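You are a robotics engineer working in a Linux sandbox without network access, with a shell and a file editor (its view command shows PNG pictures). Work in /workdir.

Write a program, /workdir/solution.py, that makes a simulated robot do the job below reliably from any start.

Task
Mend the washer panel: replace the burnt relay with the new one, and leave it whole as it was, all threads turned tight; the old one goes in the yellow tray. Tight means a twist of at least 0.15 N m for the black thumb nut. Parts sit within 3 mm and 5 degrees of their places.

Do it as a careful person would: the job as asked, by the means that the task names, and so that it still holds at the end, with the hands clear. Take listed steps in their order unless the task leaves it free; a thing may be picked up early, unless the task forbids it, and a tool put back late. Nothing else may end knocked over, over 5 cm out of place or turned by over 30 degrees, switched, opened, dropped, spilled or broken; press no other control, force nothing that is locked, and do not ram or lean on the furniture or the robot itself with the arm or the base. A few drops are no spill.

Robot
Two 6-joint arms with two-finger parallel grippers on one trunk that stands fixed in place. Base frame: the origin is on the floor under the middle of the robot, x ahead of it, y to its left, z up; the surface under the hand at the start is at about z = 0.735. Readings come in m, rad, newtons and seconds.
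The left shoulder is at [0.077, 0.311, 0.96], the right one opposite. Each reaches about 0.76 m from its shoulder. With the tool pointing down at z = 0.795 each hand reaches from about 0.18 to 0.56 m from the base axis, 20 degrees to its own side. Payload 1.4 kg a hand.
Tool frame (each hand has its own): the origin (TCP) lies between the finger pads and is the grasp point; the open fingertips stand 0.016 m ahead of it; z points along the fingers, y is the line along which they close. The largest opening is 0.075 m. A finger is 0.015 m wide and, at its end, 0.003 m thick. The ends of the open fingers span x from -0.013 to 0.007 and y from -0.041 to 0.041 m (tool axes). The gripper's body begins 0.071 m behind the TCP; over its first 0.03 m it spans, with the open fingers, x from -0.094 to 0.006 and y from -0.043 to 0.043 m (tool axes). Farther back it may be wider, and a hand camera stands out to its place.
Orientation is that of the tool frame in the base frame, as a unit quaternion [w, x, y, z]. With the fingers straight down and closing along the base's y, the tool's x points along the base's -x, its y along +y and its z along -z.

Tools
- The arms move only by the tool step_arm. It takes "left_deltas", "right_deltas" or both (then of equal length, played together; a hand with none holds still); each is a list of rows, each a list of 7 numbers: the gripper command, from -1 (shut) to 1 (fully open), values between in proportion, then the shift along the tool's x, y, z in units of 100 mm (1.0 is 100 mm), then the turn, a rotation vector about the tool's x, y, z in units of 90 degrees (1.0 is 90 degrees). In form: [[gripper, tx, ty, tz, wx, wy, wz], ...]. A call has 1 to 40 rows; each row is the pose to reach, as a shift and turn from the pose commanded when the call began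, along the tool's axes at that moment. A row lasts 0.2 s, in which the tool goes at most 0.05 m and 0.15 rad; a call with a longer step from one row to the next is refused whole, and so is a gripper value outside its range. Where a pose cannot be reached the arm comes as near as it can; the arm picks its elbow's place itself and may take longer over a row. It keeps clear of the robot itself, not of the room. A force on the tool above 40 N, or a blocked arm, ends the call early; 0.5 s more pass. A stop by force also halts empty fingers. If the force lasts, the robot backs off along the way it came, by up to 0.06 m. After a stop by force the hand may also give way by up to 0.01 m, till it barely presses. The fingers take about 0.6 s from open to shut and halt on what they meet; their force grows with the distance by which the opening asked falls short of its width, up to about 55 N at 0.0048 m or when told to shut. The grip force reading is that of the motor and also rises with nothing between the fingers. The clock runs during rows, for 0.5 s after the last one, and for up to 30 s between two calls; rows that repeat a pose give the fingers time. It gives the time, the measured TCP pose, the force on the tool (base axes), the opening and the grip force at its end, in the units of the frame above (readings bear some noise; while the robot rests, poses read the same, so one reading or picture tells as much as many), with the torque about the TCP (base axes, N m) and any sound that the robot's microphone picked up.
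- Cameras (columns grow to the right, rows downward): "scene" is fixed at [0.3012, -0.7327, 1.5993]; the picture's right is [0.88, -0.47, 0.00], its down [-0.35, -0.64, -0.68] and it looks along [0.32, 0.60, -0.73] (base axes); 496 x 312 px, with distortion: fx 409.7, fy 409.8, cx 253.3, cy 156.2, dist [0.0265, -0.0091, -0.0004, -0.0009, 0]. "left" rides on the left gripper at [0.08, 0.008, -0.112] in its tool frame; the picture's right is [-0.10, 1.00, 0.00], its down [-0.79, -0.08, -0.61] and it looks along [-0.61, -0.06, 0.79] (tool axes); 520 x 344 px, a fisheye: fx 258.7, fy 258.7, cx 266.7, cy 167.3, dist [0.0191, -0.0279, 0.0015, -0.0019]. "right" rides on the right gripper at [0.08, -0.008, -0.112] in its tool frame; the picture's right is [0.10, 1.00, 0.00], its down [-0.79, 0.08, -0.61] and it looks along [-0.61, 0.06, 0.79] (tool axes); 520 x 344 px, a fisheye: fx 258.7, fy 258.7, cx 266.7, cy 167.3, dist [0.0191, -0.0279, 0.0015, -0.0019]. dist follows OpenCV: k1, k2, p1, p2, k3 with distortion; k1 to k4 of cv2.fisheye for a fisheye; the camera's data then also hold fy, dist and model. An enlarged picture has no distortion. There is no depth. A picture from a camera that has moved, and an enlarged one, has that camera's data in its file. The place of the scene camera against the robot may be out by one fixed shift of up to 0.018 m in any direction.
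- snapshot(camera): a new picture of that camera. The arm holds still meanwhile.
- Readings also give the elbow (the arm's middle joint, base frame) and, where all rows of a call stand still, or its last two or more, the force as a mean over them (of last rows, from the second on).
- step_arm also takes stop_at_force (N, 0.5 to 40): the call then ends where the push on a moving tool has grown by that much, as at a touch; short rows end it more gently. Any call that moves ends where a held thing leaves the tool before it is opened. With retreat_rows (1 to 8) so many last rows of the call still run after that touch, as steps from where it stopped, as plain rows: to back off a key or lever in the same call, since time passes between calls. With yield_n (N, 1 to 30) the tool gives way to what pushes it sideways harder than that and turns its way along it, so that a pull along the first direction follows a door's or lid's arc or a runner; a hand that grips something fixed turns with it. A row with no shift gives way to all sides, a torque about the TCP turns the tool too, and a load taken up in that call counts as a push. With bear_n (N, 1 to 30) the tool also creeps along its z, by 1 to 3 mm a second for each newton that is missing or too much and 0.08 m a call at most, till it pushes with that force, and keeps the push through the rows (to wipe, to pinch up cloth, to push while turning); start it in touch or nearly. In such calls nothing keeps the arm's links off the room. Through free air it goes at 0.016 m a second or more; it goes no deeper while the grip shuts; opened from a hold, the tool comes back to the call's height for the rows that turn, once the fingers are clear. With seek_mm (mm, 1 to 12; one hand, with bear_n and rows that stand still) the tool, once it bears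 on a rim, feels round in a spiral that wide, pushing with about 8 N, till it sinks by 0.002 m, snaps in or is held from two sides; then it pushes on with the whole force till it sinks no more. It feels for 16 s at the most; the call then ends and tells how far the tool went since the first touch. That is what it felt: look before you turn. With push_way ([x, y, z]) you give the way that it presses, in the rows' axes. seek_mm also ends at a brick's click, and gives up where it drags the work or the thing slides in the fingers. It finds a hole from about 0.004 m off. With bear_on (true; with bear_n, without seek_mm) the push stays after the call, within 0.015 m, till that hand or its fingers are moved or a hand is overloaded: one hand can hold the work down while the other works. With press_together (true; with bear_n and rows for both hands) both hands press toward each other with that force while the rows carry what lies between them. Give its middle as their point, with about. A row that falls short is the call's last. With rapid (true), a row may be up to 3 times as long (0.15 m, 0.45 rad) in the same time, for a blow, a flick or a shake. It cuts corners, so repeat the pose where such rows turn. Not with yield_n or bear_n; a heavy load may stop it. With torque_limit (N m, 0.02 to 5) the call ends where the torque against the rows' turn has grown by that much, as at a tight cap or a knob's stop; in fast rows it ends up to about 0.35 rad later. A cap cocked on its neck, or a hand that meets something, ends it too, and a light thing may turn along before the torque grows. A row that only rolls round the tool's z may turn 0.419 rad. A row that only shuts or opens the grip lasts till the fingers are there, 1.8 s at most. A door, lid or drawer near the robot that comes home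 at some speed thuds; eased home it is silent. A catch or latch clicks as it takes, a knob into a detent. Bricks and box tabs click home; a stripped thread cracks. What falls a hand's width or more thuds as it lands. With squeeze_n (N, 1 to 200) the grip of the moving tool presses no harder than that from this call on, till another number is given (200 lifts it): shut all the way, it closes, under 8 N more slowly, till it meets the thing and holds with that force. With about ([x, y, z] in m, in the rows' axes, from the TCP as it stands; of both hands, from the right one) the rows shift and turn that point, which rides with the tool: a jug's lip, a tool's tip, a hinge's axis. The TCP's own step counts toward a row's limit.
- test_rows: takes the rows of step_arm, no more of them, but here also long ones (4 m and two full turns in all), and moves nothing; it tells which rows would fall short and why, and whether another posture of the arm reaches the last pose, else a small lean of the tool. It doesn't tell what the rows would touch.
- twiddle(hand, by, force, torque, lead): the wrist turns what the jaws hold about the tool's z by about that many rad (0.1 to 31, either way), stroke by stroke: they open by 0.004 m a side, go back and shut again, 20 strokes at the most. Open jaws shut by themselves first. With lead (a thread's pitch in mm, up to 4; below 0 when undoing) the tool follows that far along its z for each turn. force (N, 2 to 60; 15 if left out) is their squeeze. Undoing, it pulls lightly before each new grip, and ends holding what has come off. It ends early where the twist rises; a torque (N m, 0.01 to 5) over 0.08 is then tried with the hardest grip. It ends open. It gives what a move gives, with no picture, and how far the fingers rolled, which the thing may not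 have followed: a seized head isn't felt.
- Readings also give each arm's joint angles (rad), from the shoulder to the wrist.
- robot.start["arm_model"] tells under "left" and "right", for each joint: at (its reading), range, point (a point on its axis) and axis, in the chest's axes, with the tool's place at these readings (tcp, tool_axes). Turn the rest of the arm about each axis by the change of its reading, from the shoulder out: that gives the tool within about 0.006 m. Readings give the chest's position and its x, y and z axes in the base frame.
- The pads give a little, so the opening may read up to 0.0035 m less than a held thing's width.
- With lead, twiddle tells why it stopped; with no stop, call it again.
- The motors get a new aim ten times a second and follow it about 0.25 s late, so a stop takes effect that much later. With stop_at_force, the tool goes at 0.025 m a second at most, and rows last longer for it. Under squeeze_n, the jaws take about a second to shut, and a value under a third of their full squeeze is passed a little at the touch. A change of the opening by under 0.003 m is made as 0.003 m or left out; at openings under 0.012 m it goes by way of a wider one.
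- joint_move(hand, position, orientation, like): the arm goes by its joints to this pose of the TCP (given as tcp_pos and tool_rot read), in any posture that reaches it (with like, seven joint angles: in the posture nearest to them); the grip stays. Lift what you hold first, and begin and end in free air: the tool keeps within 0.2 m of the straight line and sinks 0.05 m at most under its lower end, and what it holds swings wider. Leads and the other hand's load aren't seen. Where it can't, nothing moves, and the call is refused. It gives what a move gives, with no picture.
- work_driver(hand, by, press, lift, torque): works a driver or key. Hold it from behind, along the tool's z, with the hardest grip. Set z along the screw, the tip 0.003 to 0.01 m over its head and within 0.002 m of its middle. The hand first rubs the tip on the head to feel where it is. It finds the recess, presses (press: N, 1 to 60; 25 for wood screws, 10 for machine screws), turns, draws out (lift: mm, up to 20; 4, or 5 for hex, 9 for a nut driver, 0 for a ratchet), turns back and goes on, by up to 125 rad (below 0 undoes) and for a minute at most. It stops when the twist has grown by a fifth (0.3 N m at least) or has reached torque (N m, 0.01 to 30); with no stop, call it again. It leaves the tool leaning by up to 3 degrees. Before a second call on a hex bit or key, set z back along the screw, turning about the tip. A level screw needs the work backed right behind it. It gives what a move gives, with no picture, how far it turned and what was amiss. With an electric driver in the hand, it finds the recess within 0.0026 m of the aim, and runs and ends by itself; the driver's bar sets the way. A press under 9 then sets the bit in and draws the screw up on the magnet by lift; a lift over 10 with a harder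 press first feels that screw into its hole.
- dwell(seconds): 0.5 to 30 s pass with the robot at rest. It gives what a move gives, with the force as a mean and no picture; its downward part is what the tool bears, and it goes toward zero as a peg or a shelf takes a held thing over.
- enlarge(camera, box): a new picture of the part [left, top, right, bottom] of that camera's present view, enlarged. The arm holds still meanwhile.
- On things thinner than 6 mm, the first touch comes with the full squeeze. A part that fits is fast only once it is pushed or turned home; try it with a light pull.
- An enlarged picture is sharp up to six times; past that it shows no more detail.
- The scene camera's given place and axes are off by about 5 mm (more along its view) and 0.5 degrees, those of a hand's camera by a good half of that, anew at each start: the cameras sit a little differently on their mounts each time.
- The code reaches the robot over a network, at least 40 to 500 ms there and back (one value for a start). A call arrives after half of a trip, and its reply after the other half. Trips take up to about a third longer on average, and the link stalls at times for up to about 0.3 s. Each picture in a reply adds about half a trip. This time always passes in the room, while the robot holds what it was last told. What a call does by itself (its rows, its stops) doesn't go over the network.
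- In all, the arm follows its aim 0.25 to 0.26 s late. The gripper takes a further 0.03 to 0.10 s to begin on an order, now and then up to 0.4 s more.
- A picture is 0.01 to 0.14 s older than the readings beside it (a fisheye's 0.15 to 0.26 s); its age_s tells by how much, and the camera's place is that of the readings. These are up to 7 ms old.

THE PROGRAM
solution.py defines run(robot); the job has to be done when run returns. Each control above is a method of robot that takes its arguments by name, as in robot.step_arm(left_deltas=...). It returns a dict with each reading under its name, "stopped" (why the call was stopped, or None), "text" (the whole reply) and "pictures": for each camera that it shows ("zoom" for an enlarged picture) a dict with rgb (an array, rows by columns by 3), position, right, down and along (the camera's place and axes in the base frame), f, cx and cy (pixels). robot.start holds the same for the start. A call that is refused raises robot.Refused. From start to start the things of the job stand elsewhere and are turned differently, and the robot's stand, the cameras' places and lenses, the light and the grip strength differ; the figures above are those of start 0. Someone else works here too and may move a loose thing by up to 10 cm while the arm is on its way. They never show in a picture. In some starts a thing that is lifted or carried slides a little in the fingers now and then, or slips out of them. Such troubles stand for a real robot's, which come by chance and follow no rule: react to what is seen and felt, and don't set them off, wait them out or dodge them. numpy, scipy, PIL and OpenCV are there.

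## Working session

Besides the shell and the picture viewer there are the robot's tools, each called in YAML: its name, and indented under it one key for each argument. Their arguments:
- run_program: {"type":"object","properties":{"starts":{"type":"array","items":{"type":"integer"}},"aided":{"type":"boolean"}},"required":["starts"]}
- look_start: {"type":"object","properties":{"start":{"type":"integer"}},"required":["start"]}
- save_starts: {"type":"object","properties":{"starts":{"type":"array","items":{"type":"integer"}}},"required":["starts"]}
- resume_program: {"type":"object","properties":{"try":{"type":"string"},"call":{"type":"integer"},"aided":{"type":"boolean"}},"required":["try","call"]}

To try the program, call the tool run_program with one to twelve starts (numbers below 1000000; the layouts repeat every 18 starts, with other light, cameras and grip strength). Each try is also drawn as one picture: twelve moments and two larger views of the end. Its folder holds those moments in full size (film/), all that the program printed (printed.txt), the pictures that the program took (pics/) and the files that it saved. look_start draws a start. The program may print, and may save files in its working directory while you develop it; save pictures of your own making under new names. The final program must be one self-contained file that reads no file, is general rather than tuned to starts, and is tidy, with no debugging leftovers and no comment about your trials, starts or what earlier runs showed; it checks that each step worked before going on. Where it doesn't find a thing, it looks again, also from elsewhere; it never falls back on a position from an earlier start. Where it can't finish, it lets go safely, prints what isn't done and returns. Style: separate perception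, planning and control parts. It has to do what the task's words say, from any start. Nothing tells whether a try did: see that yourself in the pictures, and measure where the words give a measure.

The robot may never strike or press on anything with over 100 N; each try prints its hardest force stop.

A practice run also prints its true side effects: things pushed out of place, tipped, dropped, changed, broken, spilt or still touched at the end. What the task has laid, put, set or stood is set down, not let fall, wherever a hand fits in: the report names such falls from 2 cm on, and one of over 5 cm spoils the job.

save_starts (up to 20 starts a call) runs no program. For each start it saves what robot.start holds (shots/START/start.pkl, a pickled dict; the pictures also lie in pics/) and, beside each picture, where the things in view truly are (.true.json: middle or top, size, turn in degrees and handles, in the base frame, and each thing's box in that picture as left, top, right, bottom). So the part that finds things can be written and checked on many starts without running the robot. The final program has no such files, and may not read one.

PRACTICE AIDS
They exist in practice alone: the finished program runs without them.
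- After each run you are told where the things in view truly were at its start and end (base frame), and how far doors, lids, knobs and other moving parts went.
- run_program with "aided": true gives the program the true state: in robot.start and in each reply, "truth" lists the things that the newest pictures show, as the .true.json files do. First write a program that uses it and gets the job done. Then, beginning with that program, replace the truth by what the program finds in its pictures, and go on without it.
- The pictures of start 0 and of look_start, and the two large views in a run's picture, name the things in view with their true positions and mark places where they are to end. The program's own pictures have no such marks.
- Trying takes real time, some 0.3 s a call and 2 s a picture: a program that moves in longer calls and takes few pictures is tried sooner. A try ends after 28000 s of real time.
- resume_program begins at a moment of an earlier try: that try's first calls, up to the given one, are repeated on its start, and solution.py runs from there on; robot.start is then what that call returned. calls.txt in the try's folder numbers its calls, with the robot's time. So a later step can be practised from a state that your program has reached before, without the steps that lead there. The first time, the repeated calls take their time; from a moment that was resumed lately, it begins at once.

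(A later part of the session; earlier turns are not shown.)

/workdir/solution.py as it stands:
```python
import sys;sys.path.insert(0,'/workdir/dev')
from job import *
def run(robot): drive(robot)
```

```bash
cd /workdir; wc -l src/*.py; cat src/h_work.py
```

```text
  110 src/a_head.py
  123 src/b_shapes.py
  267 src/c_edges.py
  275 src/d_scene.py
  126 src/e_model.py
  142 src/f_plan.py
  236 src/g_arm.py
  393 src/h_work.py
  211 src/i_job.py
 1883 total
# ======================================================================================
# Control: skills
# ======================================================================================

HELD = np.array([3 * MM, 0.5 * MM, 2 * MM, 0.01, 0.02, 0.01])      # how a part may lie in the fingers
PULLS = [*[(force, 0.078) for force in (6, 10, 13, 16, 18, 20, 22, 24)],           # N, and m of give
         (26, 0.095), (29, 0.11), (32, 0.125)]
HOLDING_FORCE = 14               # N
NUT_OPENING = 0.042
WRIST_STIFFNESS = 8.3            # N m at the nut for each rad that the wrist's roll trails its command
FIRM_TWIST = 0.29                # N m


class Hands:
    """What the two hands can do with the parts."""

    def __init__(self, robot):
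        self.left, self.right = Arm(robot, 'left'), Arm(robot, 'right')
        self.left.partner, self.right.partner = self.right, self.left
        self.scene = Scene([self.left, self.right])
        self.resting = []

    def held_by(self, arm):
        return next((part for part in self.scene.parts if part.hand is arm), None)

    # ---- getting about

    def travel(self, arm, target, alone=True):
        """Go up, across and down, no higher than what stands on the way asks for."""
        if alone:
            self.rest(arm.partner)
        if arm in self.resting:
            self.resting.remove(arm)
        part = self.held_by(arm)
        lowest = TIP if part is None else part.pose[:3, 3]
        start, end = carry(arm.tool, lowest), carry(target, lowest)
        radius = 0.045 if part is None else 0.025 + part.size[1] / 2 * (part.size[1] > FULL_OPENING) + 0.015
        height = safe_height(start, end, radius, BOARD + self.scene.solids([part])) + 0.02
        if np.linalg.norm((end - start)[:2]) < 0.012 and np.linalg.norm(gap(target, arm.tool)[3:]) < 0.2:
            height = 0.0
        path = arm.line(shifted(arm.tool, UP * (height - start[2])), 0.015) if start[2] < height - 3 * MM else []
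        above = shifted(target, UP * (height - end[2])) if end[2] < height - 3 * MM else target
        try:
            path += arm.line(above, 0.03, path[-1] if path else None)
        except Trouble:
            path += arm.arc(above, path[-1] if path else arm.q)
        if not arm.follow(path if above is target else path + arm.line(target, 0.015, path[-1])):
            raise Trouble(f'the {arm.side} hand was stopped on its way')

    def rest(self, arm):
        if arm not in self.resting:
            place = carry(arm.calibration.foot(), arm.chain.points[0] * [0, 1.1, 0] + [0.3, 0, 0])
            self.travel(arm, aimed([place[0], place[1], 0.17], 0, 10 * DEG), alone=False)
            self.resting.append(arm)

    def rise(self, arm, height):
        arm.glide(shifted(arm.tool, UP * height), free=False)

    # ---- finding

    def survey(self):
        """Find the board with each hand's camera."""
        for arm in (self.left, self.right):
            for x, y in ((0, 0.08), (0, 0), (0.06, 0.08), (-0.06, 0.08), (0, 0.2), (0, -0.08)):
                place = np.array([x, arm.outward * y, 0.02])
                target = lookout(arm, place)
                if target is not None:
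                    self.travel(arm, target)
                    self.scene.mount_camera(arm)
                    if self.scene.find_board(arm, place):
                        break
            else:
                raise Trouble('the panel was not found')

    def find(self, arm, part, place, radius=0.13):
        """Look for a part about a place, then round about it and with the other hand."""
        ring = [(0, 0), (-0.1, 0), (0.08, 0), (0, 0.14), (0, -0.14), (-0.12, 0.14), (-0.12, -0.14), (-0.2, 0)]
        for looker, (dx, dy) in itertools.product((arm, arm.partner), ring):
            aim = np.array([place[0] + dx, place[1] + dy, 0.01])
            target = lookout(looker, aim, 0.15)
            if target is not None:
                self.travel(looker, target)
                if self.scene.spot(part, self.scene.look(looker, aim, (165,)), aim, radius):
                    return
        raise Trouble(f'the {part.name} was not found')

    def sight(self, arm, part):
        """Look closely at a part below the hand; the view if the part is there."""
        scene, centre = self.scene, part.pose[:3, 3] + UP * part.size[2] / 2
        view = scene.look(arm, centre, (150, 70) if part.fitted and part is not scene.fascia else (165,))
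        return (view.placed if part.fitted else scene.spot(part, view, centre, 0.03)) and view

    def offset(self, arm, part):
        """How far a part on the panel is seen to be from its seat, as a nudge."""
        for _ in range(3):
            view = self.sight(arm, part)
            offset = self.scene.offset(part, view) if view else None
            if offset is not None:
                return offset
            arm.glide(shifted(arm.tool, [0.006, 0, 0.012]))
        return None

    # ---- taking and setting down

    def reach_for(self, arm, part, goals, yaws=None):
        """Bring the open fingers round a part; the grip, or None if none leads to a goal."""
        for _ in range(6):
            obstacles = BOARD + self.scene.solids([part])
            grip = plan_grip(arm, part, goals(), yaws, obstacles)
            if grip is None:
                return None
            before = part.pose
            arm.width = grip.opening
            self.travel(arm, shifted(before @ grip.tool, UP * (part.size[2] - part.hold + 0.028)))
            if not self.sight(arm, part):
                if not part.fitted:
                    self.find(arm, part, before[:3, 3])
            elif np.linalg.norm(gap(part.pose, before) * [1, 1, 1, 0, 0, 0.06]) < 0.012:
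                target = part.pose @ grip.tool
                if np.linalg.norm(gap(part.pose, before)[:3]) > 3 * MM:
                    arm.glide(shifted(target, UP * (part.size[2] - part.hold + 0.012)))
                arm.glide(target)
                arm.trim(target, TIP, 1.2 * MM, tries=4)
                return grip
        raise Trouble(f'the {part.name} could not be approached')

    def close(self, arm, part, grip):
        """Shut the fingers on a part; True if they hold it."""
        arm.set_width(0, part.squeeze)
        if not grip.width - 0.0045 < arm.opening < grip.width + 0.003:
            arm.set_width(grip.opening)
            self.rise(arm, 0.03)
            return False
        seen, meant = inverse(arm.tool) @ part.pose, inverse(grip.tool)
        part.pose = pose(rotation(gap(seen, meant)[3:] * [0, 1, 0]) @ meant[:3, :3], seen[:3, 3] * [1, 0, 1])
        part.hand, arm.load = arm, arm.opening
        return True

    def take(self, arms, part, goals, yaws=None, holds=None):
        """Take a part with the first of some hands that can bring it to a goal; that hand, or None.

        A push fit needs the other hand to hold the panel down at one of some places.
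        """
        for arm in arms:
            for _ in range(4):
                grip = self.reach_for(arm, part, goals, yaws(arm) if yaws else None)
                if grip is None:
                    break
                if self.pull_off(arm, part, grip, holds) if part.fast else self.close(arm, part, grip):
                    return arm
                if part.fitted and not part.fast and self.offset(arm, part) is None:
                    self.scene.lose(part)
            else:
                raise Trouble(f'the {part.name} could not be taken')
        return None

    def lift_out(self, arm, part):
        """Draw a held part straight up out of its seat; True if it has come."""
        rise = max(part.mouth + 0.012 - part.where()[2, 3], 0)
        arm.glide(shifted(arm.tool, UP * rise), 0.005, free=False)
        part.fitted = bool(part.where()[2, 3] < part.mouth + 0.003)
        return not part.fitted

    def let_go(self, arm, part, T=None):
        """Open the fingers and draw them off; the part is left upright, or at T."""
        here = part.where()
        arm.relax()
        arm.set_width(min(FULL_OPENING, arm.opening + 0.016))
        part.hand = None
        part.pose = upright(here[:3, 3], yaw_of(here)) if T is None else T
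        self.rise(arm, part.size[2] - part.hold + 0.018)

    def set_down(self, arm, part, goals):
        """Stand a held part at the first of some poses where nothing is in the way."""
        for goal in goals[:4]:
            target = goal @ inverse(part.pose)
            if not arm.reaches(target):
                continue
            self.travel(arm, shifted(target, UP * 0.012))
            path = arm.line(shifted(target, -UP * 3 * MM), 0.006)
            push = arm.lead(path)[-1] + arm.bearing(path[-1], -2.5 * UP, TIP)
            arm.play([*arm.lead(path), push, push, push])
            if part.where()[2, 3] < goal[2, 3] + 0.008:
                here = part.where()
                return self.let_go(arm, part, upright([here[0, 3], here[1, 3], goal[2, 3]], yaw_of(here)))
        raise Trouble(f'no place to set the {part.name} down')

    def recover(self):
        """After a mishap, take note of what has slipped and draw both hands off the panel."""
        for arm in (self.left, self.right):
            part = self.held_by(arm)
            if arm.emptied():
                part.pose, part.hand, arm.load = part.where(), None, None
                if np.linalg.norm(gap(part.pose, self.scene.seat(part))[:2]) < 6 * MM:
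                    part.pose, part.fitted = self.scene.seat(part), True
                else:
                    self.scene.lose(part)
            arm.relax()
            if part is not None and part.hand and part.fast:
                self.let_go(arm, part, self.scene.seat(part))
            elif arm not in self.resting:
                if arm.load is None and arm.opening > 0.01:
                    arm.set_width(min(FULL_OPENING, arm.opening + 0.008))
                if arm.tip[2] < 0.08:
                    self.rise(arm, 0.03)

    # ---- pulling off

    def hold_down(self, helper, places, puller, width):
        """Set the helper's shut fingers on the panel; the height of the place where they stand."""
        target = plan_helper(helper, places, puller, puller.q, width)
        helper.width = 0.0
        self.travel(helper, shifted(target, [0, 0.04 * helper.outward, 0.04]), alone=False)
        helper.glide(shifted(target, UP * 0.014))
        self.scene.look(helper, carry(target, TIP), (150,))
        helper.trim(shifted(target, UP * 0.008), TIP, 2 * MM, 3 * MM, 3)
        helper.glide(shifted(target, -UP * 3 * MM), 0.005, free=False)
        return carry(target, TIP)[2]

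    def press(self, helper, height):
        """Press as hard as the robot allows. The links bend, so the fingers seem to sink in a little."""
        helper.relax()
        q = helper.q
        push = helper.bearing(q, plan_force(helper, q, TIP, -MOST_FORCE), TIP)
        if not any(helper.ramp(q + helper.sag + share * push, 12) for share in (1, 0.9, 0.8)) \
                or helper.force[2] < HOLDING_FORCE or not -0.016 < helper.tip[2] - height < 0.004:
            raise Trouble('the panel is not held down')

    def release_hold(self, helper):
        helper.relax()
        self.rise(helper, 0.02)
        helper.glide(shifted(helper.tool, [-0.01, 0.05 * helper.outward, 0.02]), 0.02)

    def pull(self, arm, height):
        """Pull harder and harder till the held part pops off."""
        q, last, arm.heard = arm.q, arm.tip[2], ''
        for force, give in PULLS:
            if arm.partner.force[2] < HOLDING_FORCE:
                arm.relax()
                self.press(arm.partner, height)
            arm.play([q + arm.sag + arm.bearing(q, plan_force(arm, q, TIP, force, give), TIP)] * 2)
            if arm.heard or arm.tip[2] > last + 5 * MM:
                break
            last = max(last, arm.tip[2])
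        arm.settle()
        if not arm.heard_of('pop'):
            arm.ramp(q + arm.sag, 10)
        arm.relax()
        return arm.heard_of('pop')

    def pull_off(self, arm, part, grip, places):
        helper = arm.partner
        height = self.hold_down(helper, places, arm, grip.opening)
        arm.heard = ''
        try:
            self.press(helper, height)
            if self.close(arm, part, grip) and not self.pull(arm, height):
                self.let_go(arm, part, self.scene.seat(part))
        finally:
            part.fast = not arm.heard_of('pop')
            self.release_hold(helper)
        return part.hand is arm

    # ---- fitting

    def check_hold(self, arm, part):
        """Look at the seat and at how the part lies in the fingers."""
        scene = self.scene
        view = scene.look(arm, part.where()[:3, 3], (150,) if part is scene.fascia else (150, 60))
        return scene.refit(part, view, HELD)

    def watch(self, arm, part):
        """The fascia hides the housing from the hand that holds it, so the other hand looks."""
        watcher, side = arm.partner, arm.partner.outward
        if watcher in self.resting:
            self.travel(watcher, aimed([-0.075, 0.175 * side, 0.11], -0.35 * side, 15 * DEG), alone=False)
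        view = self.scene.look(watcher, np.array([0, 0.06 * side, 0.035]), (130,))
        return view.placed and self.scene.refit(part, view, [1 * MM, 3 * MM, 1 * MM, 0.01, 0.003, 0.003])

    def look_over(self, arm, part):
        return self.watch(arm, part) if part is self.scene.fascia else self.check_hold(arm, part)

    def line_up(self, arm, part, goal):
        """Hold a part just over its seat, from where the shoulder will dip it into the mouth."""
        def target(lowest, highest):
            way, over = arm.swing(part.pose[:3, 3]), np.clip(part.where()[2, 3] - part.mouth, lowest, highest)
            return shifted(at_height(goal(), part.mouth), way / way[2] * over) @ inverse(part.pose)

        self.check_hold(arm, part)
        if part is self.scene.fascia:
            self.watch(arm, part)
        arm.glide(target(4 * MM, 4 * MM), 0.006)
        self.look_over(arm, part)
        for _ in range(3):
            if arm.trim(target(2.5 * MM, 5 * MM), part.pose[:3, 3], 0.5 * MM, tries=4, spin=min(0.025, MM / part.size[1])):
                break

    def lower(self, arm, part, goal):
        """Let a part down into its seat, wriggling where it catches; True if it went in."""
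        point, stalls, before = part.pose[:3, 3], 0, np.inf
        if part.where()[2, 3] > part.mouth:
            arm.dip(point, part.where()[2, 3] - part.mouth + 3 * MM)
        while part.where()[2, 3] > part.depth:
            stalls = stalls + 1 if before - part.where()[2, 3] < 1 * MM else 0
            if stalls > 6:
                return False
            before = part.where()[2, 3]
            path = arm.line(at_height(goal, max(before - 0.007, part.depth - 0.003)) @ inverse(part.pose), 0.004)
            commands = list(arm.lead(path))
            if stalls:
                middle = np.r_[path[-1][0], commands[-1][1:3], path[-1][3:]]
                commands = [middle + arm.bearing(path[-1], (0.6 + 0.45 * stalls) * size * level(k * 0.9) - 1.5 * UP, point)
                            for k, size in enumerate([0.5, 1, 1, 1, 1, 1, 1, 1, 0.5, 0])]
            arm.play(commands + commands[-1:])
        return True

    def push_home(self, arm, part):
        """Push harder and harder till the part snaps in."""
        q, point = arm.q, part.pose[:3, 3]
        for wanted in range(6, 37, 3):
            if arm.heard_of('snap', 'click'):
                break
            arm.play([q + arm.sag + arm.bearing(q, plan_force(arm, q, point, -wanted), point)] * 2)
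        arm.relax()
        return arm.heard_of('snap', 'click')

    def insert(self, arm, part):
        """Bring a held part through the mouth of its seat."""
        scene = self.scene
        hover = {scene.fascia: 0.066, scene.hood: 0.045}.get(part, part.mouth + 0.012)
        self.travel(arm, at_height(scene.seat(part), hover) @ inverse(part.pose))
        for dx, dy in ((0, 0), (0, 0), (1, 0), (-1, 0), (0, 1), (0, -1)):
            def goal():
                return shifted(scene.seat(part), np.array([dx, dy, 0]) * 1.2 * MM)

            self.line_up(arm, part, goal)
            arm.heard = ''
            for _ in range(3):
                if self.lower(arm, part, goal()):
                    self.look_over(arm, part)
                    if part.where()[2, 3] < part.depth + 0.7 * MM:
                        return
                else:
                    break
            arm.relax()
            arm.glide(at_height(goal(), part.mouth + 0.01) @ inverse(part.pose), free=False)
        raise Trouble(f'the {part.name} does not go into its seat')

    # ---- turning nuts

    def straddle(self, arm, nut, way):
        """Bring the open fingers round a nut on its stud; the joint path of a stroke, and its angle."""
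        def stroke():
            centre = self.scene.seat(nut)[:3, 3] + UP * nut.hold
            T, swing = plan_stroke(arm, centre)
            return [swivelled(T, centre, way * swing * (2 * s - 1)) for s in np.r_[0, eased(10)]], 2 * swing

        arm.width = NUT_OPENING
        self.travel(arm, shifted(stroke()[0][0], UP * 0.03))
        self.sight(arm, nut)
        poses, angle = stroke()
        arm.glide(poses[0])
        arm.trim(poses[0], TIP, 1 * MM, tries=4)
        path = [arm.q]
        for T in poses:
            path.append(arm.joints_for(T, path[-1]))
        return np.array(path[1:]), angle

    def spin(self, arm, nut, turns, squeeze):
        """Turn a nut stroke by stroke, undoing it for turns above 0. The squeeze sets where the fingers slip."""
        path, angle = self.straddle(arm, nut, np.sign(turns))
        go, back, correction = arm.lead(path[1:], path[0]), arm.lead(path[-2::-1], path[-1]), np.zeros(6)
        for _ in range(int(np.ceil(abs(turns) * 2 * np.pi / angle))):
            arm.play([arm.command, *go, go[-1], go[-1], *(back + np.outer(eased(len(back)), correction))],
                     [0] * (len(go) + 2) + [NUT_OPENING] * (len(back) + 1), rapid=True, squeeze_n=squeeze)
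            correction += 0.5 * (path[0] - arm.q)

    def tighten(self, arm, nut):
        """With the fingers round a nut, twist it firmly; True if it stood the twist without turning on."""
        arm.relax()
        arm.set_width(0, 48)
        q, T, centre, twist = arm.q, arm.tool, self.scene.seat(nut)[:3, 3], 0.0
        for angle in np.arange(0.03, 0.2, 0.015) if abs(arm.opening - nut.size[0]) < 0.005 else ():
            command = arm.lead([arm.joints_for(swivelled(T, centre, -angle))], q)[0]
            arm.play([command] * 3)
            twist = max(twist, (abs(command[5] - arm.q[5]) - arm.friction[5]) * WRIST_STIFFNESS)
            if twist > FIRM_TWIST:
                break
        arm.relax()
        arm.set_width(NUT_OPENING)
        if arm.heard_of('crack'):
            raise Trouble(f'the thread of the {nut.name} has stripped')
        return twist > 0.7 * FIRM_TWIST
```

```bash
cd /workdir; cat src/i_job.py; cat tools/dev.sh tools/build.sh
```

```text
# ======================================================================================
# The job
# ======================================================================================

TURNS, THREAD = 6, 6 * MM          # of a nut, from tight to free
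PARKING = {'knob': (-0.125, -0.06), 'right nut': (-0.125, -0.15), 'left nut': (-0.125, 0.15), 'fascia': (-0.205, 0),
           'hood': (-0.125, 0.085), 'burnt relay': (-0.125, 0.01), 'new relay': (-0.125, 0.21)}
HOLDS = {'knob': [(6, 16, 45), (6, 28, 45)],              # where the second hand holds the panel down, in mm
         'burnt relay': [(8, -3, 38.7)], 'new relay': [(8, -3, 38.7)]}
ATTEMPTS = 4


class Job:
    def __init__(self, robot):
        self.robot, self.hands = robot, Hands(robot)
        self.scene, self.left, self.right = self.hands.scene, self.hands.left, self.hands.right

    def steps(self):
        scene = self.scene
        return [('find the panel and the parts', self.survey),
                ('pull the knob off', self.remove, scene.knob),
                ('undo the right nut', self.undo, scene.right_nut),
                ('undo the left nut', self.undo, scene.left_nut),
                ('lift the fascia off', self.remove, scene.fascia),
                ('lift the hood off', self.remove, scene.hood),
                ('pull the burnt relay out', self.remove, scene.old_relay),
                ('put the burnt relay in the tray', self.scrap, scene.old_relay),
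                ('plug the new relay in', self.fit, scene.new_relay),
                ('put the hood back', self.fit, scene.hood),
                ('put the fascia back', self.fit, scene.fascia),
                ('do the left nut up', self.fasten, scene.left_nut),
                ('do the right nut up', self.fasten, scene.right_nut),
                ('push the knob on', self.fit, scene.knob),
                ('draw the hands back', self.withdraw)]

    # ---- who takes what, and how

    def arms_for(self, part):
        """The hands that may handle a part, the one on its side of the panel first."""
        y = carry(inverse(self.left.calibration.foot()), self.scene.seat(part)[:3, 3])[1] \
            if part is self.scene.fascia else part.home[1, 3]
        return [self.left, self.right] if y > 0 else [self.right, self.left]

    def yaws_for(self, part):
        """The hand's yaws against a part with which the fingers have room at its seat."""
        def yaws(arm):
            if part is self.scene.fascia:
                return [90 * DEG if arm is self.right else -90 * DEG]
            return [0.0] if part.period else None

        return yaws

    def parking(self, part, yaws=(0,)):
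        return free_spots(part, PARKING[part.name], yaws, BOARD + self.scene.solids([part]))

    # ---- the steps

    def survey(self):
        self.hands.survey()
        self.hands.find(self.right, self.scene.tray, np.array([0, -0.255, 0]))
        self.hands.find(self.left, self.scene.new_relay, np.array([-0.03, 0.25, 0]))

    def remove(self, part):
        """Take a part off the panel and stand it on the mat."""
        hands = self.hands
        holds = [carry(self.scene.housing.pose, np.array(place) * MM) for place in HOLDS.get(part.name, ())]
        arm = hands.take(self.arms_for(part), part, lambda: self.parking(part), self.yaws_for(part), holds)
        if arm is None:
            raise Trouble(f'the {part.name} is out of reach')
        if part.fitted and not hands.lift_out(arm, part):
            hands.let_go(arm, part, self.scene.seat(part))
            raise Trouble(f'the {part.name} does not come out')
        hands.set_down(arm, part, self.parking(part))

    def undo(self, nut):
        """Turn a nut till it is seen to have risen by its thread's length, and take it off."""
        hands, arm, turns = self.hands, self.arms_for(nut)[0], TURNS
        for _ in range(3):
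            if not nut.fitted:
                break
            hands.spin(arm, nut, turns + 1, 45)
            nut.pose = shifted(self.scene.seat(nut), UP * THREAD)
            hands.rise(arm, 0.025)
            offset = hands.offset(arm, nut)
            if offset is not None and offset[2] > 0.8 * THREAD:
                break
            turns = 2 if offset is None else TURNS * (1 - offset[2] / THREAD)
        else:
            raise Trouble(f'the {nut.name} does not come undone')
        self.remove(nut)

    def scrap(self, relay):
        """Stand the burnt relay in the tray."""
        hands, scene, tray = self.hands, self.scene, self.scene.tray

        def goals():
            place = carry(tray.pose, UP * 3 * MM)
            return [upright(place, yaw_of(relay.where()) + turn * DEG) for turn in (0, 20, -20, 45, -45)]

        arm = hands.take([self.right, self.left], relay, goals)
        if arm is None:
            raise Trouble('the tray is out of reach')
        for _ in range(4):
            before = tray.pose[:3, 3]
            targets = [at_height(goal, 0.05) @ inverse(relay.pose) for goal in goals()]
            hands.travel(arm, next(filter(arm.reaches, targets), targets[0]))
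            if not hands.sight(arm, tray):
                hands.find(arm, tray, before)
            elif np.linalg.norm(tray.pose[:3, 3] - before) < 0.015:
                hands.set_down(arm, relay, goals())
                if hands.sight(arm, relay) and abs(carry(inverse(tray.pose), relay.pose[:3, 3])[:2]).max() < 0.03:
                    return
                break
        raise Trouble('the burnt relay is not in the tray')

    def bring(self, part):
        """Take a part from where it stands and let it down into its seat; the hand that holds it."""
        hands = self.hands
        for _ in range(3):
            arm = hands.take(self.arms_for(part), part, lambda: [self.scene.seat(part)], self.yaws_for(part))
            if arm is not None:
                part.fitted = False
                hands.insert(arm, part)
                return arm

            def spots():
                return self.parking(part, np.array([0, 25, -25, 50, -50]) * DEG)

            arm = hands.take(self.arms_for(part), part, spots)
            if arm is None:
                break
            hands.set_down(arm, part, spots())
        raise Trouble(f'the {part.name} is out of reach')

    def fit(self, part):
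        """Put a part in its place on the panel, and see that it sits there."""
        hands, scene = self.hands, self.scene
        if part.fast:
            self.remove(part)
        arm = self.bring(part)
        if part.name in HOLDS:
            part.fast = hands.push_home(arm, part)
            if not part.fast:
                raise Trouble(f'the {part.name} does not snap in')
        part.fitted = True
        hands.let_go(arm, part, scene.seat(part))
        offset = hands.offset(arm, part)
        if offset is None or abs(offset[2]) > 2.5 * MM or np.linalg.norm(offset[3:5]) > 4 * DEG:
            raise Trouble(f'the {part.name} is not seen in its seat')

    def fasten(self, nut):
        """Set a nut on its stud and turn it till it is down and tight."""
        hands, arm, turns = self.hands, self.arms_for(nut)[0], TURNS + 0.3
        if not nut.fitted:
            holder = self.bring(nut)
            nut.fitted = True
            hands.let_go(holder, nut, shifted(self.scene.seat(nut), UP * THREAD))
        for _ in range(3):
            hands.spin(arm, nut, -turns, 20)
            tight = hands.tighten(arm, nut)
            nut.pose = self.scene.seat(nut)
            hands.rise(arm, 0.025)
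            offset = hands.offset(arm, nut)
            if tight and offset is not None and offset[2] < 2.5 * MM:
                return
            if not tight and offset is None:
                self.scene.lose(nut)
                break
            turns = 2 if offset is None else max(1, TURNS * offset[2] / THREAD)
        raise Trouble(f'the {nut.name} is not tight')

    def withdraw(self):
        for arm in (self.left, self.right):
            self.hands.rest(arm)

    # ---- when a step fails

    def empty_hands(self):
        self.hands.recover()
        for part in self.scene.parts:
            if part.hand:
                part.fitted = False
                self.hands.set_down(part.hand, part, self.parking(part, np.array([0, 25, -25]) * DEG))

    def succeeds(self, action, *arguments):
        try:
            action(*arguments)
        except (Trouble, self.robot.Refused) as trouble:
            print(f'Trouble: {trouble}')
            return False
        return True

    def attempt(self, action, *arguments):
        """Try a step a few times, each time from empty hands."""
        for _ in range(ATTEMPTS):
            if self.succeeds(action, *arguments):
                return True
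            if not any(self.succeeds(self.empty_hands) for _ in range(3)):
                break
        return False


def run(robot):
    job = Job(robot)
    steps = job.steps()
    for done, (_, *step) in enumerate(steps):
        if not job.attempt(*step):
            job.succeeds(job.withdraw)
            print('Not done: ' + '; '.join(name for name, *_ in steps[done:]) + '.')
            return
    print('The panel is mended.')
#!/bin/bash
# freeze the present source so that edits during a run do no harm
cd /workdir; printf "import sys;sys.path.insert(0,'/workdir/dev')\nfrom job import *\ndef run(robot): drive(robot$1)\n" > solution.py
#!/bin/bash
cd /workdir
python3 - <<'P'
import glob
open('solution.py','w').write('\n\n\n'.join(open(f).read().strip('\n') for f in sorted(glob.glob('src/[a-z]_*.py')))+'\n')
P
python3 -m py_compile solution.py && wc solution.py
```

```bash
cd /workdir; cat src/f_plan.py src/g_arm.py
```

```text
# ======================================================================================
# Planning: poses, forces and clearance
# ======================================================================================

TIP = np.array([0.0, 0.0, 0.016])
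LEANS = np.array([15, 20, 25, 30, 10, 36, 43, 50]) * DEG        # in the order of preference
HEAD_ROOM = 0.05 * UP
MOST_FORCE = 36.5                # N; past these three limits the robot takes the arm for blocked
MOST_GIVE = 0.135                # m by which a command lies beyond the tool
MOST_LAG = 0.162                 # rad by which the shoulder trails its command


def aimed(place, yaw, lean, toward=None, point=TIP):
    """The tool pointing down, turned by yaw, then leant to point toward a bearing, with its point at a place."""
    toward = yaw if toward is None else toward
    R = rotation(lean * level(toward - np.pi / 2)) @ rotation(UP * yaw) @ np.diag([-1.0, 1, -1])
    return pose(R, np.array(place) - R @ point)


def apart(one, other):
    """The least distance between two sets of balls."""
    return (np.linalg.norm(one[0][:, None] - other[0], axis=2) - one[1][:, None] - other[1]).min()


def fingers_clear(T, opening, solids, margin):
    points = carry(T, np.vstack([solid.frame() for solid in gripper(opening)[2:]]))
    return all(solid.distance(points).min() > margin for solid in solids)


def safe_height(start, end, radius, solids):
    """The top of what stands near a straight way."""
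    low, high = np.minimum(start, end)[:2] - radius, np.maximum(start, end)[:2] + radius
    return max([0.0] + [solid.points[:, 2].max() for solid in solids
                        if (solid.points[:, :2].max(0) > low).all() and (solid.points[:, :2].min(0) < high).all()])


def lookout(arm, place, distance=0.19):
    """A pose from which the camera has a place and its surroundings in view."""
    for nearer, lean in itertools.product((0, 0.04, 0.08, 0.14), np.array([10, 20, 30]) * DEG):
        yaw = arm.bearing_of(place)
        T = aimed(place - nearer * level(yaw), yaw / 2, lean, point=distance * UP)
        if arm.reaches(T) and carry(inverse(arm.calibration.foot()), T[:3, 3])[0] > 0.19:
            return T
    return None


class Grip:
    """The tool's pose in a part's frame, the part's width there, and the pose to bring it to."""

    def __init__(self, tool, width, goal):
        self.tool, self.width, self.goal = tool, width, goal
        self.opening = min(FULL_OPENING, width + 0.018)


def plan_grip(arm, part, goals, yaws, obstacles):
    """The best grip that the arm can take where the part is and at one of the goals, or None.

    The hand leans only about the line along which it closes, so the part stays upright.
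    """
    if yaws is None:
        turns = np.arange(4) * 90 * DEG if part.period else np.arange(-180, 180, 15) * DEG
        yaws = sorted(turns, key=lambda yaw: abs(wrap(yaw + yaw_of(part.pose) - arm.bearing_of(part.pose[:3, 3]))))
    for margin, yaw in itertools.product((2 * MM, -1.5 * MM), yaws):
        width = part.size[1] if abs(np.cos(yaw)) > 0.5 else part.size[0]
        offsets = (0, 0.015, 0.03) if part.size[1] > FULL_OPENING else (0,)
        for lean, offset in itertools.product(LEANS, offsets) if width < FULL_OPENING else ():
            grip = Grip(aimed(part.hold * UP - offset * level(yaw), yaw, lean), width, None)
            for T in [part.pose, *goals]:
                fine = arm.reaches(T @ grip.tool) and arm.reaches(shifted(T @ grip.tool, HEAD_ROOM)) \
                    and fingers_clear(T @ grip.tool, grip.opening, obstacles, margin)
                if T is part.pose and not fine:
                    break
                if T is not part.pose and fine:
                    grip.goal = T
                    return grip
    return None


def plan_stroke(arm, centre):
    """The tool's pose in mid stroke on a nut, and how far it can swing to either side."""
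    for swing, lean in itertools.product(np.array([75, 62, 50, 35]) * DEG, LEANS[:4]):
        T = aimed(centre, arm.bearing_of(centre), lean)
        if all(arm.reaches(shifted(swivelled(T, centre, angle), rise * UP))
               for angle in (-swing, 0, swing) for rise in (0, 0.03)):
            return T, swing
    raise Trouble('no way to turn the nut')


def plan_force(arm, q, point, wanted, give=MOST_GIVE):
    """A force with up to the wanted upward part (below 0: downward) that the soft arm can exert.

    Slanting it toward the line from the shoulder takes load off the joints, so it is
    slanted as little as will do.
    """
    T, J = arm.calibration.forward(q)
    bearing, best = arm.bearing_of(T[:3, 3]), np.zeros(3)
    for slant, share in [(0, 0), *itertools.product((0.08, 0.16, 0.24, 0.32, 0.4), (0, 0.5, 1))]:
        way = np.sign(wanted) * (UP - slant * level(share * bearing))
        lag = arm.bearing(q, way, point)
        force = way * min(abs(wanted), give / np.linalg.norm(J[:3] @ lag), MOST_LAG / abs(lag[1]),
                          MOST_FORCE / np.linalg.norm(way))
        if abs(force[2]) > abs(best[2]) + 0.3:
            best = force
    return best


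def plan_helper(helper, places, puller, q_pull, width):
    """The pose in which the helper's shut fingers hold the panel down best beside the pulling hand."""
    pull = plan_force(puller, q_pull, TIP, MOST_FORCE)
    sprung = [puller.calibration.balls(q_pull + puller.bearing(q_pull, pull * s, TIP), width) for s in (0, 0.3, 0.6, 1)]
    side, best, mark = puller.outward, None, 0.0
    for place, yaw, lean, toward in itertools.product(places, (-40, -15, 15), (8, 15, 22, 29), (0, 30, 60)):
        bearing = helper.bearing_of(place)
        T = aimed(place, bearing + side * yaw * DEG, lean * DEG, bearing + side * toward * DEG)
        q = helper.solve(T)
        if q is None or not helper.reaches(shifted(T, 0.02 * UP)):
            continue
        push = plan_force(helper, q, TIP, -MOST_FORCE)
        worth = (-push[2] - 0.3 * abs(push[1]) - 0.1 * abs(push[0])) * (0.135 + side * place[1])
        if worth > mark:
            room = min(apart(helper.calibration.balls(q, 0), balls) for balls in sprung)
            aim_room = apart(helper.calibration.balls(q + helper.bearing(q, push, TIP), 0), sprung[0])
            if min(room, aim_room) > 0.014:
                best, mark = T, worth
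    if best is None:
        raise Trouble('no room for a second hand on the panel')
    return best


def free_spots(part, place, yaws, others):
    """Poses on the mat, nearest to a place first, at which a part has room for itself and the fingers."""
    spots = []
    for dx, dy in sorted(itertools.product((0, -0.04, -0.08), (0, 0.03, -0.03, 0.06, -0.06, 0.1, -0.1)),
                         key=lambda shift: np.hypot(*shift)):
        for yaw in yaws:
            T = upright(np.array([place[0] + dx, place[1] + dy, 0]), yaw)
            points = carry(T, np.vstack([solid.frame() for solid in part.solids]))
            if safe_height(points.min(0), points.max(0), 0.025, others) == 0:
                spots.append(T)
    return spots


# ======================================================================================
# Control: one arm
# ======================================================================================

ROUGH_BOARD = np.array([0.5, 0.0, 0.735])                        # in the robot's base frame
STIFFNESS = np.array([80.0, 80.0, 80.0, 10.0, 10.0, 10.0])       # N m per rad of each joint


class Arm:
    """Moves by joint commands that make up for the joints' friction and softness."""

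    def __init__(self, robot, side):
        self.robot, self.side = robot, side
        self.outward = 1 if side == 'left' else -1
        self.chain = Chain(robot.start, side)
        self.calibration = self.partner = None
        self.friction = np.array([0.006, 0.026, 0.016, 0.010, 0.011, 0.011])     # rad of command
        self.sag = np.zeros(6)
        self.width = FULL_OPENING
        self.load, self.heard = None, ''
        self.read(robot.start)
        self.command = self.q.copy()
        self.calibration = Calibration(self.chain, pose(None, -ROUGH_BOARD), self.q)
        self.camera_data = robot.start['pictures'][side]
        self.mount = inverse(camera_pose(self.camera_data)) @ self.chain.forward(self.q)[0]

    def read(self, reply):
        self.reading = {name: reply[f'{self.side}_{key}']
                        for name, key in (('position', 'tcp_pos'), ('orientation', 'tool_rot'), ('like', 'joint angles'))}
        q = np.array(self.reading['like'])[JOINTS]
        T, J = self.chain.forward(q)
        miss = np.array(self.reading['position']) - T[:3, 3]
        self.q = q + J[:3].T @ np.linalg.solve(J[:3] @ J[:3].T + 0.02 * np.eye(3), miss)
        self.opening = reply[f'{self.side}_opening']
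        self.force = np.array(reply[f'{self.side}_ft_force'])
        self.heard += str(reply.get('heard', ''))
        if self.calibration:
            self.calibration.follow(self.q)

    def take_in(self, reply):
        """Read a reply for both arms; False if the call was stopped, which ends the push of both."""
        self.read(reply)
        self.partner.read(reply)
        if reply['stopped']:
            self.command, self.partner.command = self.q.copy(), self.partner.q.copy()
        if self.emptied():
            raise Trouble(f'the {self.side} hand has lost what it held')
        return not reply['stopped']

    def emptied(self):
        return self.load is not None and self.opening < self.load - 0.007

    def heard_of(self, *sounds):
        return any(sound in self.heard for sound in sounds)

    @property
    def tool(self):
        return self.calibration.forward(self.q)[0]

    @property
    def tip(self):
        return carry(self.tool, TIP)

    def bearing_of(self, place):
        """The way from the shoulder to a place."""
        way = place - carry(self.calibration.foot(), self.chain.points[0])
        return np.arctan2(way[1], way[0])

    def solve(self, target):
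        """Joint angles, well within their limits, for a pose of the tool, or None."""
        bearing = self.bearing_of(target[:3, 3])
        roll = wrap(bearing - np.arctan2(-target[0, 1], target[1, 1]))
        q = solve_joints(self.calibration.forward, target, [-bearing, 0.6, 1.3, 1.0, np.pi / 2, roll])
        return q if q is not None and self.within_limits(q, 0.15) else None

    def reaches(self, target):
        return self.solve(target) is not None

    def joints_for(self, target, near=None):
        q = solve_joints(self.calibration.forward, target, self.q if near is None else near)
        if q is None or not self.within_limits(q, 0.02):
            raise Trouble(f'the {self.side} hand cannot reach {target[:3, 3].round(3)}')
        return q

    def within_limits(self, q, margin):
        low, high = self.chain.limits.T
        return bool((q > low + margin).all() and (q < high - margin).all() and q[2] > 0.3 + margin)

    def play(self, commands, widths=None, **options):
        """Send joint commands as rows, adding rows where a step would be too long."""
        widths = [self.width] * len(commands) if widths is None else widths
        low, high = self.chain.limits.T
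        low = np.maximum(low + 0.005, [-9, -9, 0.3, -9, -9, -9])
        steps, last = [], self.command
        for q, width in zip(commands, widths):
            q = np.clip(q, low, high - 0.005)
            move = gap(self.chain.forward(q)[0], self.chain.forward(last)[0])
            count = int(max(np.linalg.norm(move[:3]) / 0.044, np.linalg.norm(move[3:]) / 0.14) / (3 if options.get('rapid') else 1)) + 1
            steps += [(last + (q - last) * (k + 1) / count, width) for k in range(count)]
            last = q
        for first in range(0, len(steps), 40):
            origin, rows = inverse(self.chain.forward(self.command)[0]), []
            for q, width in steps[first:first + 40]:
                row = origin @ self.chain.forward(q)[0]
                rows.append([float(v) for v in (np.clip(2 * width / FULL_OPENING - 1, -1, 1), *row[:3, 3] * 10,
                                                *turn_of(row[:3, :3]) / (np.pi / 2))])
            reply = self.robot.step_arm(**{f'{self.side}_deltas': rows}, **options)
            self.command, self.width = q, width
            if not self.take_in(reply):
                return False
            if any('out of reach' in key for key in reply):
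                self.restart()
                return False
        return True

    def restart(self):
        """Make the measured pose the commanded one, whatever the command was; False if that is refused."""
        try:
            reply = self.robot.joint_move(hand=self.side, **self.reading)
        except self.robot.Refused:
            return False
        self.command = self.q.copy()
        self.take_in(reply)
        return True

    def settle(self):
        for _ in range(5):
            before = self.q
            self.take_in(self.robot.dwell(seconds=0.5))
            if np.abs(self.q - before).max() < 0.004:
                break

    def lead(self, path, start=None):
        """Commands that run ahead of a joint path by the friction of the joints that move."""
        moves = np.diff([self.q if start is None else start, *path], axis=0)
        return np.array(path) + self.sag + self.friction * np.clip(moves / 0.0004, -1, 1)

    def follow(self, path, free=True):
        """Go along a joint path and come to rest at its end, or give False. A move in free air teaches the friction."""
        before, commands = self.q, self.lead(path)
        end, ahead = path[-1], commands[-1] - path[-1] - self.sag
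        arrived = self.play([*commands, commands[-1], commands[-1], end + self.sag + 0.3 * ahead])
        if arrived and free:
            last = end - (path[-8] if len(path) >= 8 else before)
            sliding = (np.abs(ahead) > 0.99 * self.friction) & (last * np.sign(ahead) > 0.015)
            miss = sliding * np.clip(end - self.q, -0.008, 0.008)
            self.friction = np.maximum(self.friction + 0.15 * miss * np.sign(ahead), 0.002)
            self.sag += 0.15 * miss
        return arrived

    def line(self, target, pace=0.01, start=None):
        """The joint path of a straight move of the tool, easing in and out."""
        path = [self.q if start is None else start]
        here = self.calibration.forward(path[0])[0]
        move = gap(target, here)
        for s in eased(int(1.5 * max(np.linalg.norm(move[:3]) / pace, np.linalg.norm(move[3:]) / (4 * pace))) + 2):
            path.append(self.joints_for(nudged(here, move * s), path[-1]))
        return path[1:]

    def arc(self, target, start, pace=0.03):
        """The path of a move that is straight in the joints."""
        end = self.solve(target)
        if end is None:
            raise Trouble(f'the {self.side} hand cannot reach {target[:3, 3].round(3)}')
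        way = np.linalg.norm(target[:3, 3] - self.calibration.forward(start)[0][:3, 3])
        return [start + (end - start) * s for s in eased(int(1.5 * max(way, np.abs(end - start).max() / 3) / pace) + 2)]

    def glide(self, target, pace=0.01, free=True):
        self.follow(self.line(target, pace), free)

    def trim(self, target, point, tolerance, height=1.5 * MM, tries=6, spin=0.025):
        """Bring a point of the tool to its place in the target by short pushes on single joints."""
        goal, boost = carry(target, point), np.zeros(6)
        for _ in range(tries):
            T, J = self.calibration.forward(self.q)
            J = np.vstack([J[:3] - skew(T[:3, :3] @ point) @ J[3:], J[3:]])
            error = np.r_[goal - carry(T, point), gap(target, T)[3:]]
            flat, turn = np.linalg.norm(error[:2]), np.linalg.norm(error[3:])
            if flat < tolerance and abs(error[2]) < height and turn < 0.025 and abs(error[5]) < spin:
                return True
            coarse = flat > 3 * MM or abs(error[2]) > height or turn > 0.025
            used = np.array([coarse] * 3 + [True] * 3)
            weight = np.array([1, 1, 0.7 * coarse, 0.05, 0.05, 0.05])
            A = J * weight[:, None] * used
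            wanted = np.linalg.solve(A.T @ A + 0.02 ** 2 * np.eye(6), A.T @ (error * weight))
            way = np.sign(wanted) * (np.abs(wanted) > [0.002, 0.002, 0.003, 0.0009, 0.0012, spin / 3])
            before, push = self.q, np.abs(way) * wanted + way * (self.friction + boost)
            self.play([before + self.sag + push * s for s in (0.6, 1, 1, 1, 0.3)])
            stuck = (way != 0) & ((self.q - before) * way < 0.3 * np.abs(wanted))
            boost = np.where(stuck, boost + 0.002, 0.0)
        return False

    def swing(self, point):
        """How a point of the tool moves for each radian of the shoulder's lift."""
        T, J = self.calibration.forward(self.q)
        return J[:3, 1] + np.cross(J[3:, 1], T[:3, :3] @ point)

    def dip(self, point, depth):
        """Lower a point of the tool by the shoulder alone, so that no other joint's friction leads it astray."""
        move = np.eye(6)[1] * depth / -self.swing(point)[2]
        commands = self.lead([self.q + move * s for s in (0.3, 0.6, 0.85, 1)])
        self.play([*commands, commands[-1]])

    def set_width(self, width, squeeze=None):
        self.load = None
        self.play([self.command], [width], **({} if squeeze is None else {'squeeze_n': squeeze}))

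    def ramp(self, command, rows):
        return self.play([self.command + (command - self.command) * s for s in eased(rows)])

    def relax(self):
        """Take all push off the motors."""
        lag = np.abs(self.command - self.q).max()
        if lag < 0.1 or not self.restart():
            self.ramp(self.q + self.sag, 2 + int(lag / 0.05))

    def bearing(self, q, force, point, torque=(0, 0, 0)):
        """How far the commands must lie beyond q for the tool to exert a force at a point of its own."""
        T, J = self.calibration.forward(q)
        return J.T @ np.r_[force, np.cross(T[:3, :3] @ point, force) + torque] / STIFFNESS

    def picture(self, aim, half):
        """An enlarged picture about a point in the camera's frame; half is its half width in px."""
        data = self.camera_data
        off = np.hypot(aim[0], aim[1]) + 1e-9
        centre = np.array([data['cx'], data['cy']]) + data['f'] * np.arctan2(off, aim[2]) * aim[:2] / off
        centre = np.clip(centre, half, np.array(data['rgb'].shape[1::-1]) - half)
        frame = [int(v) for v in (*(centre - half), *(centre + half))]
        return Picture(self.robot.enlarge(camera=self.side, box=frame)['pictures']['zoom'])


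def eased(count):
    s = np.arange(1, count + 1) / count
    return s * s * (3 - 2 * s)
```

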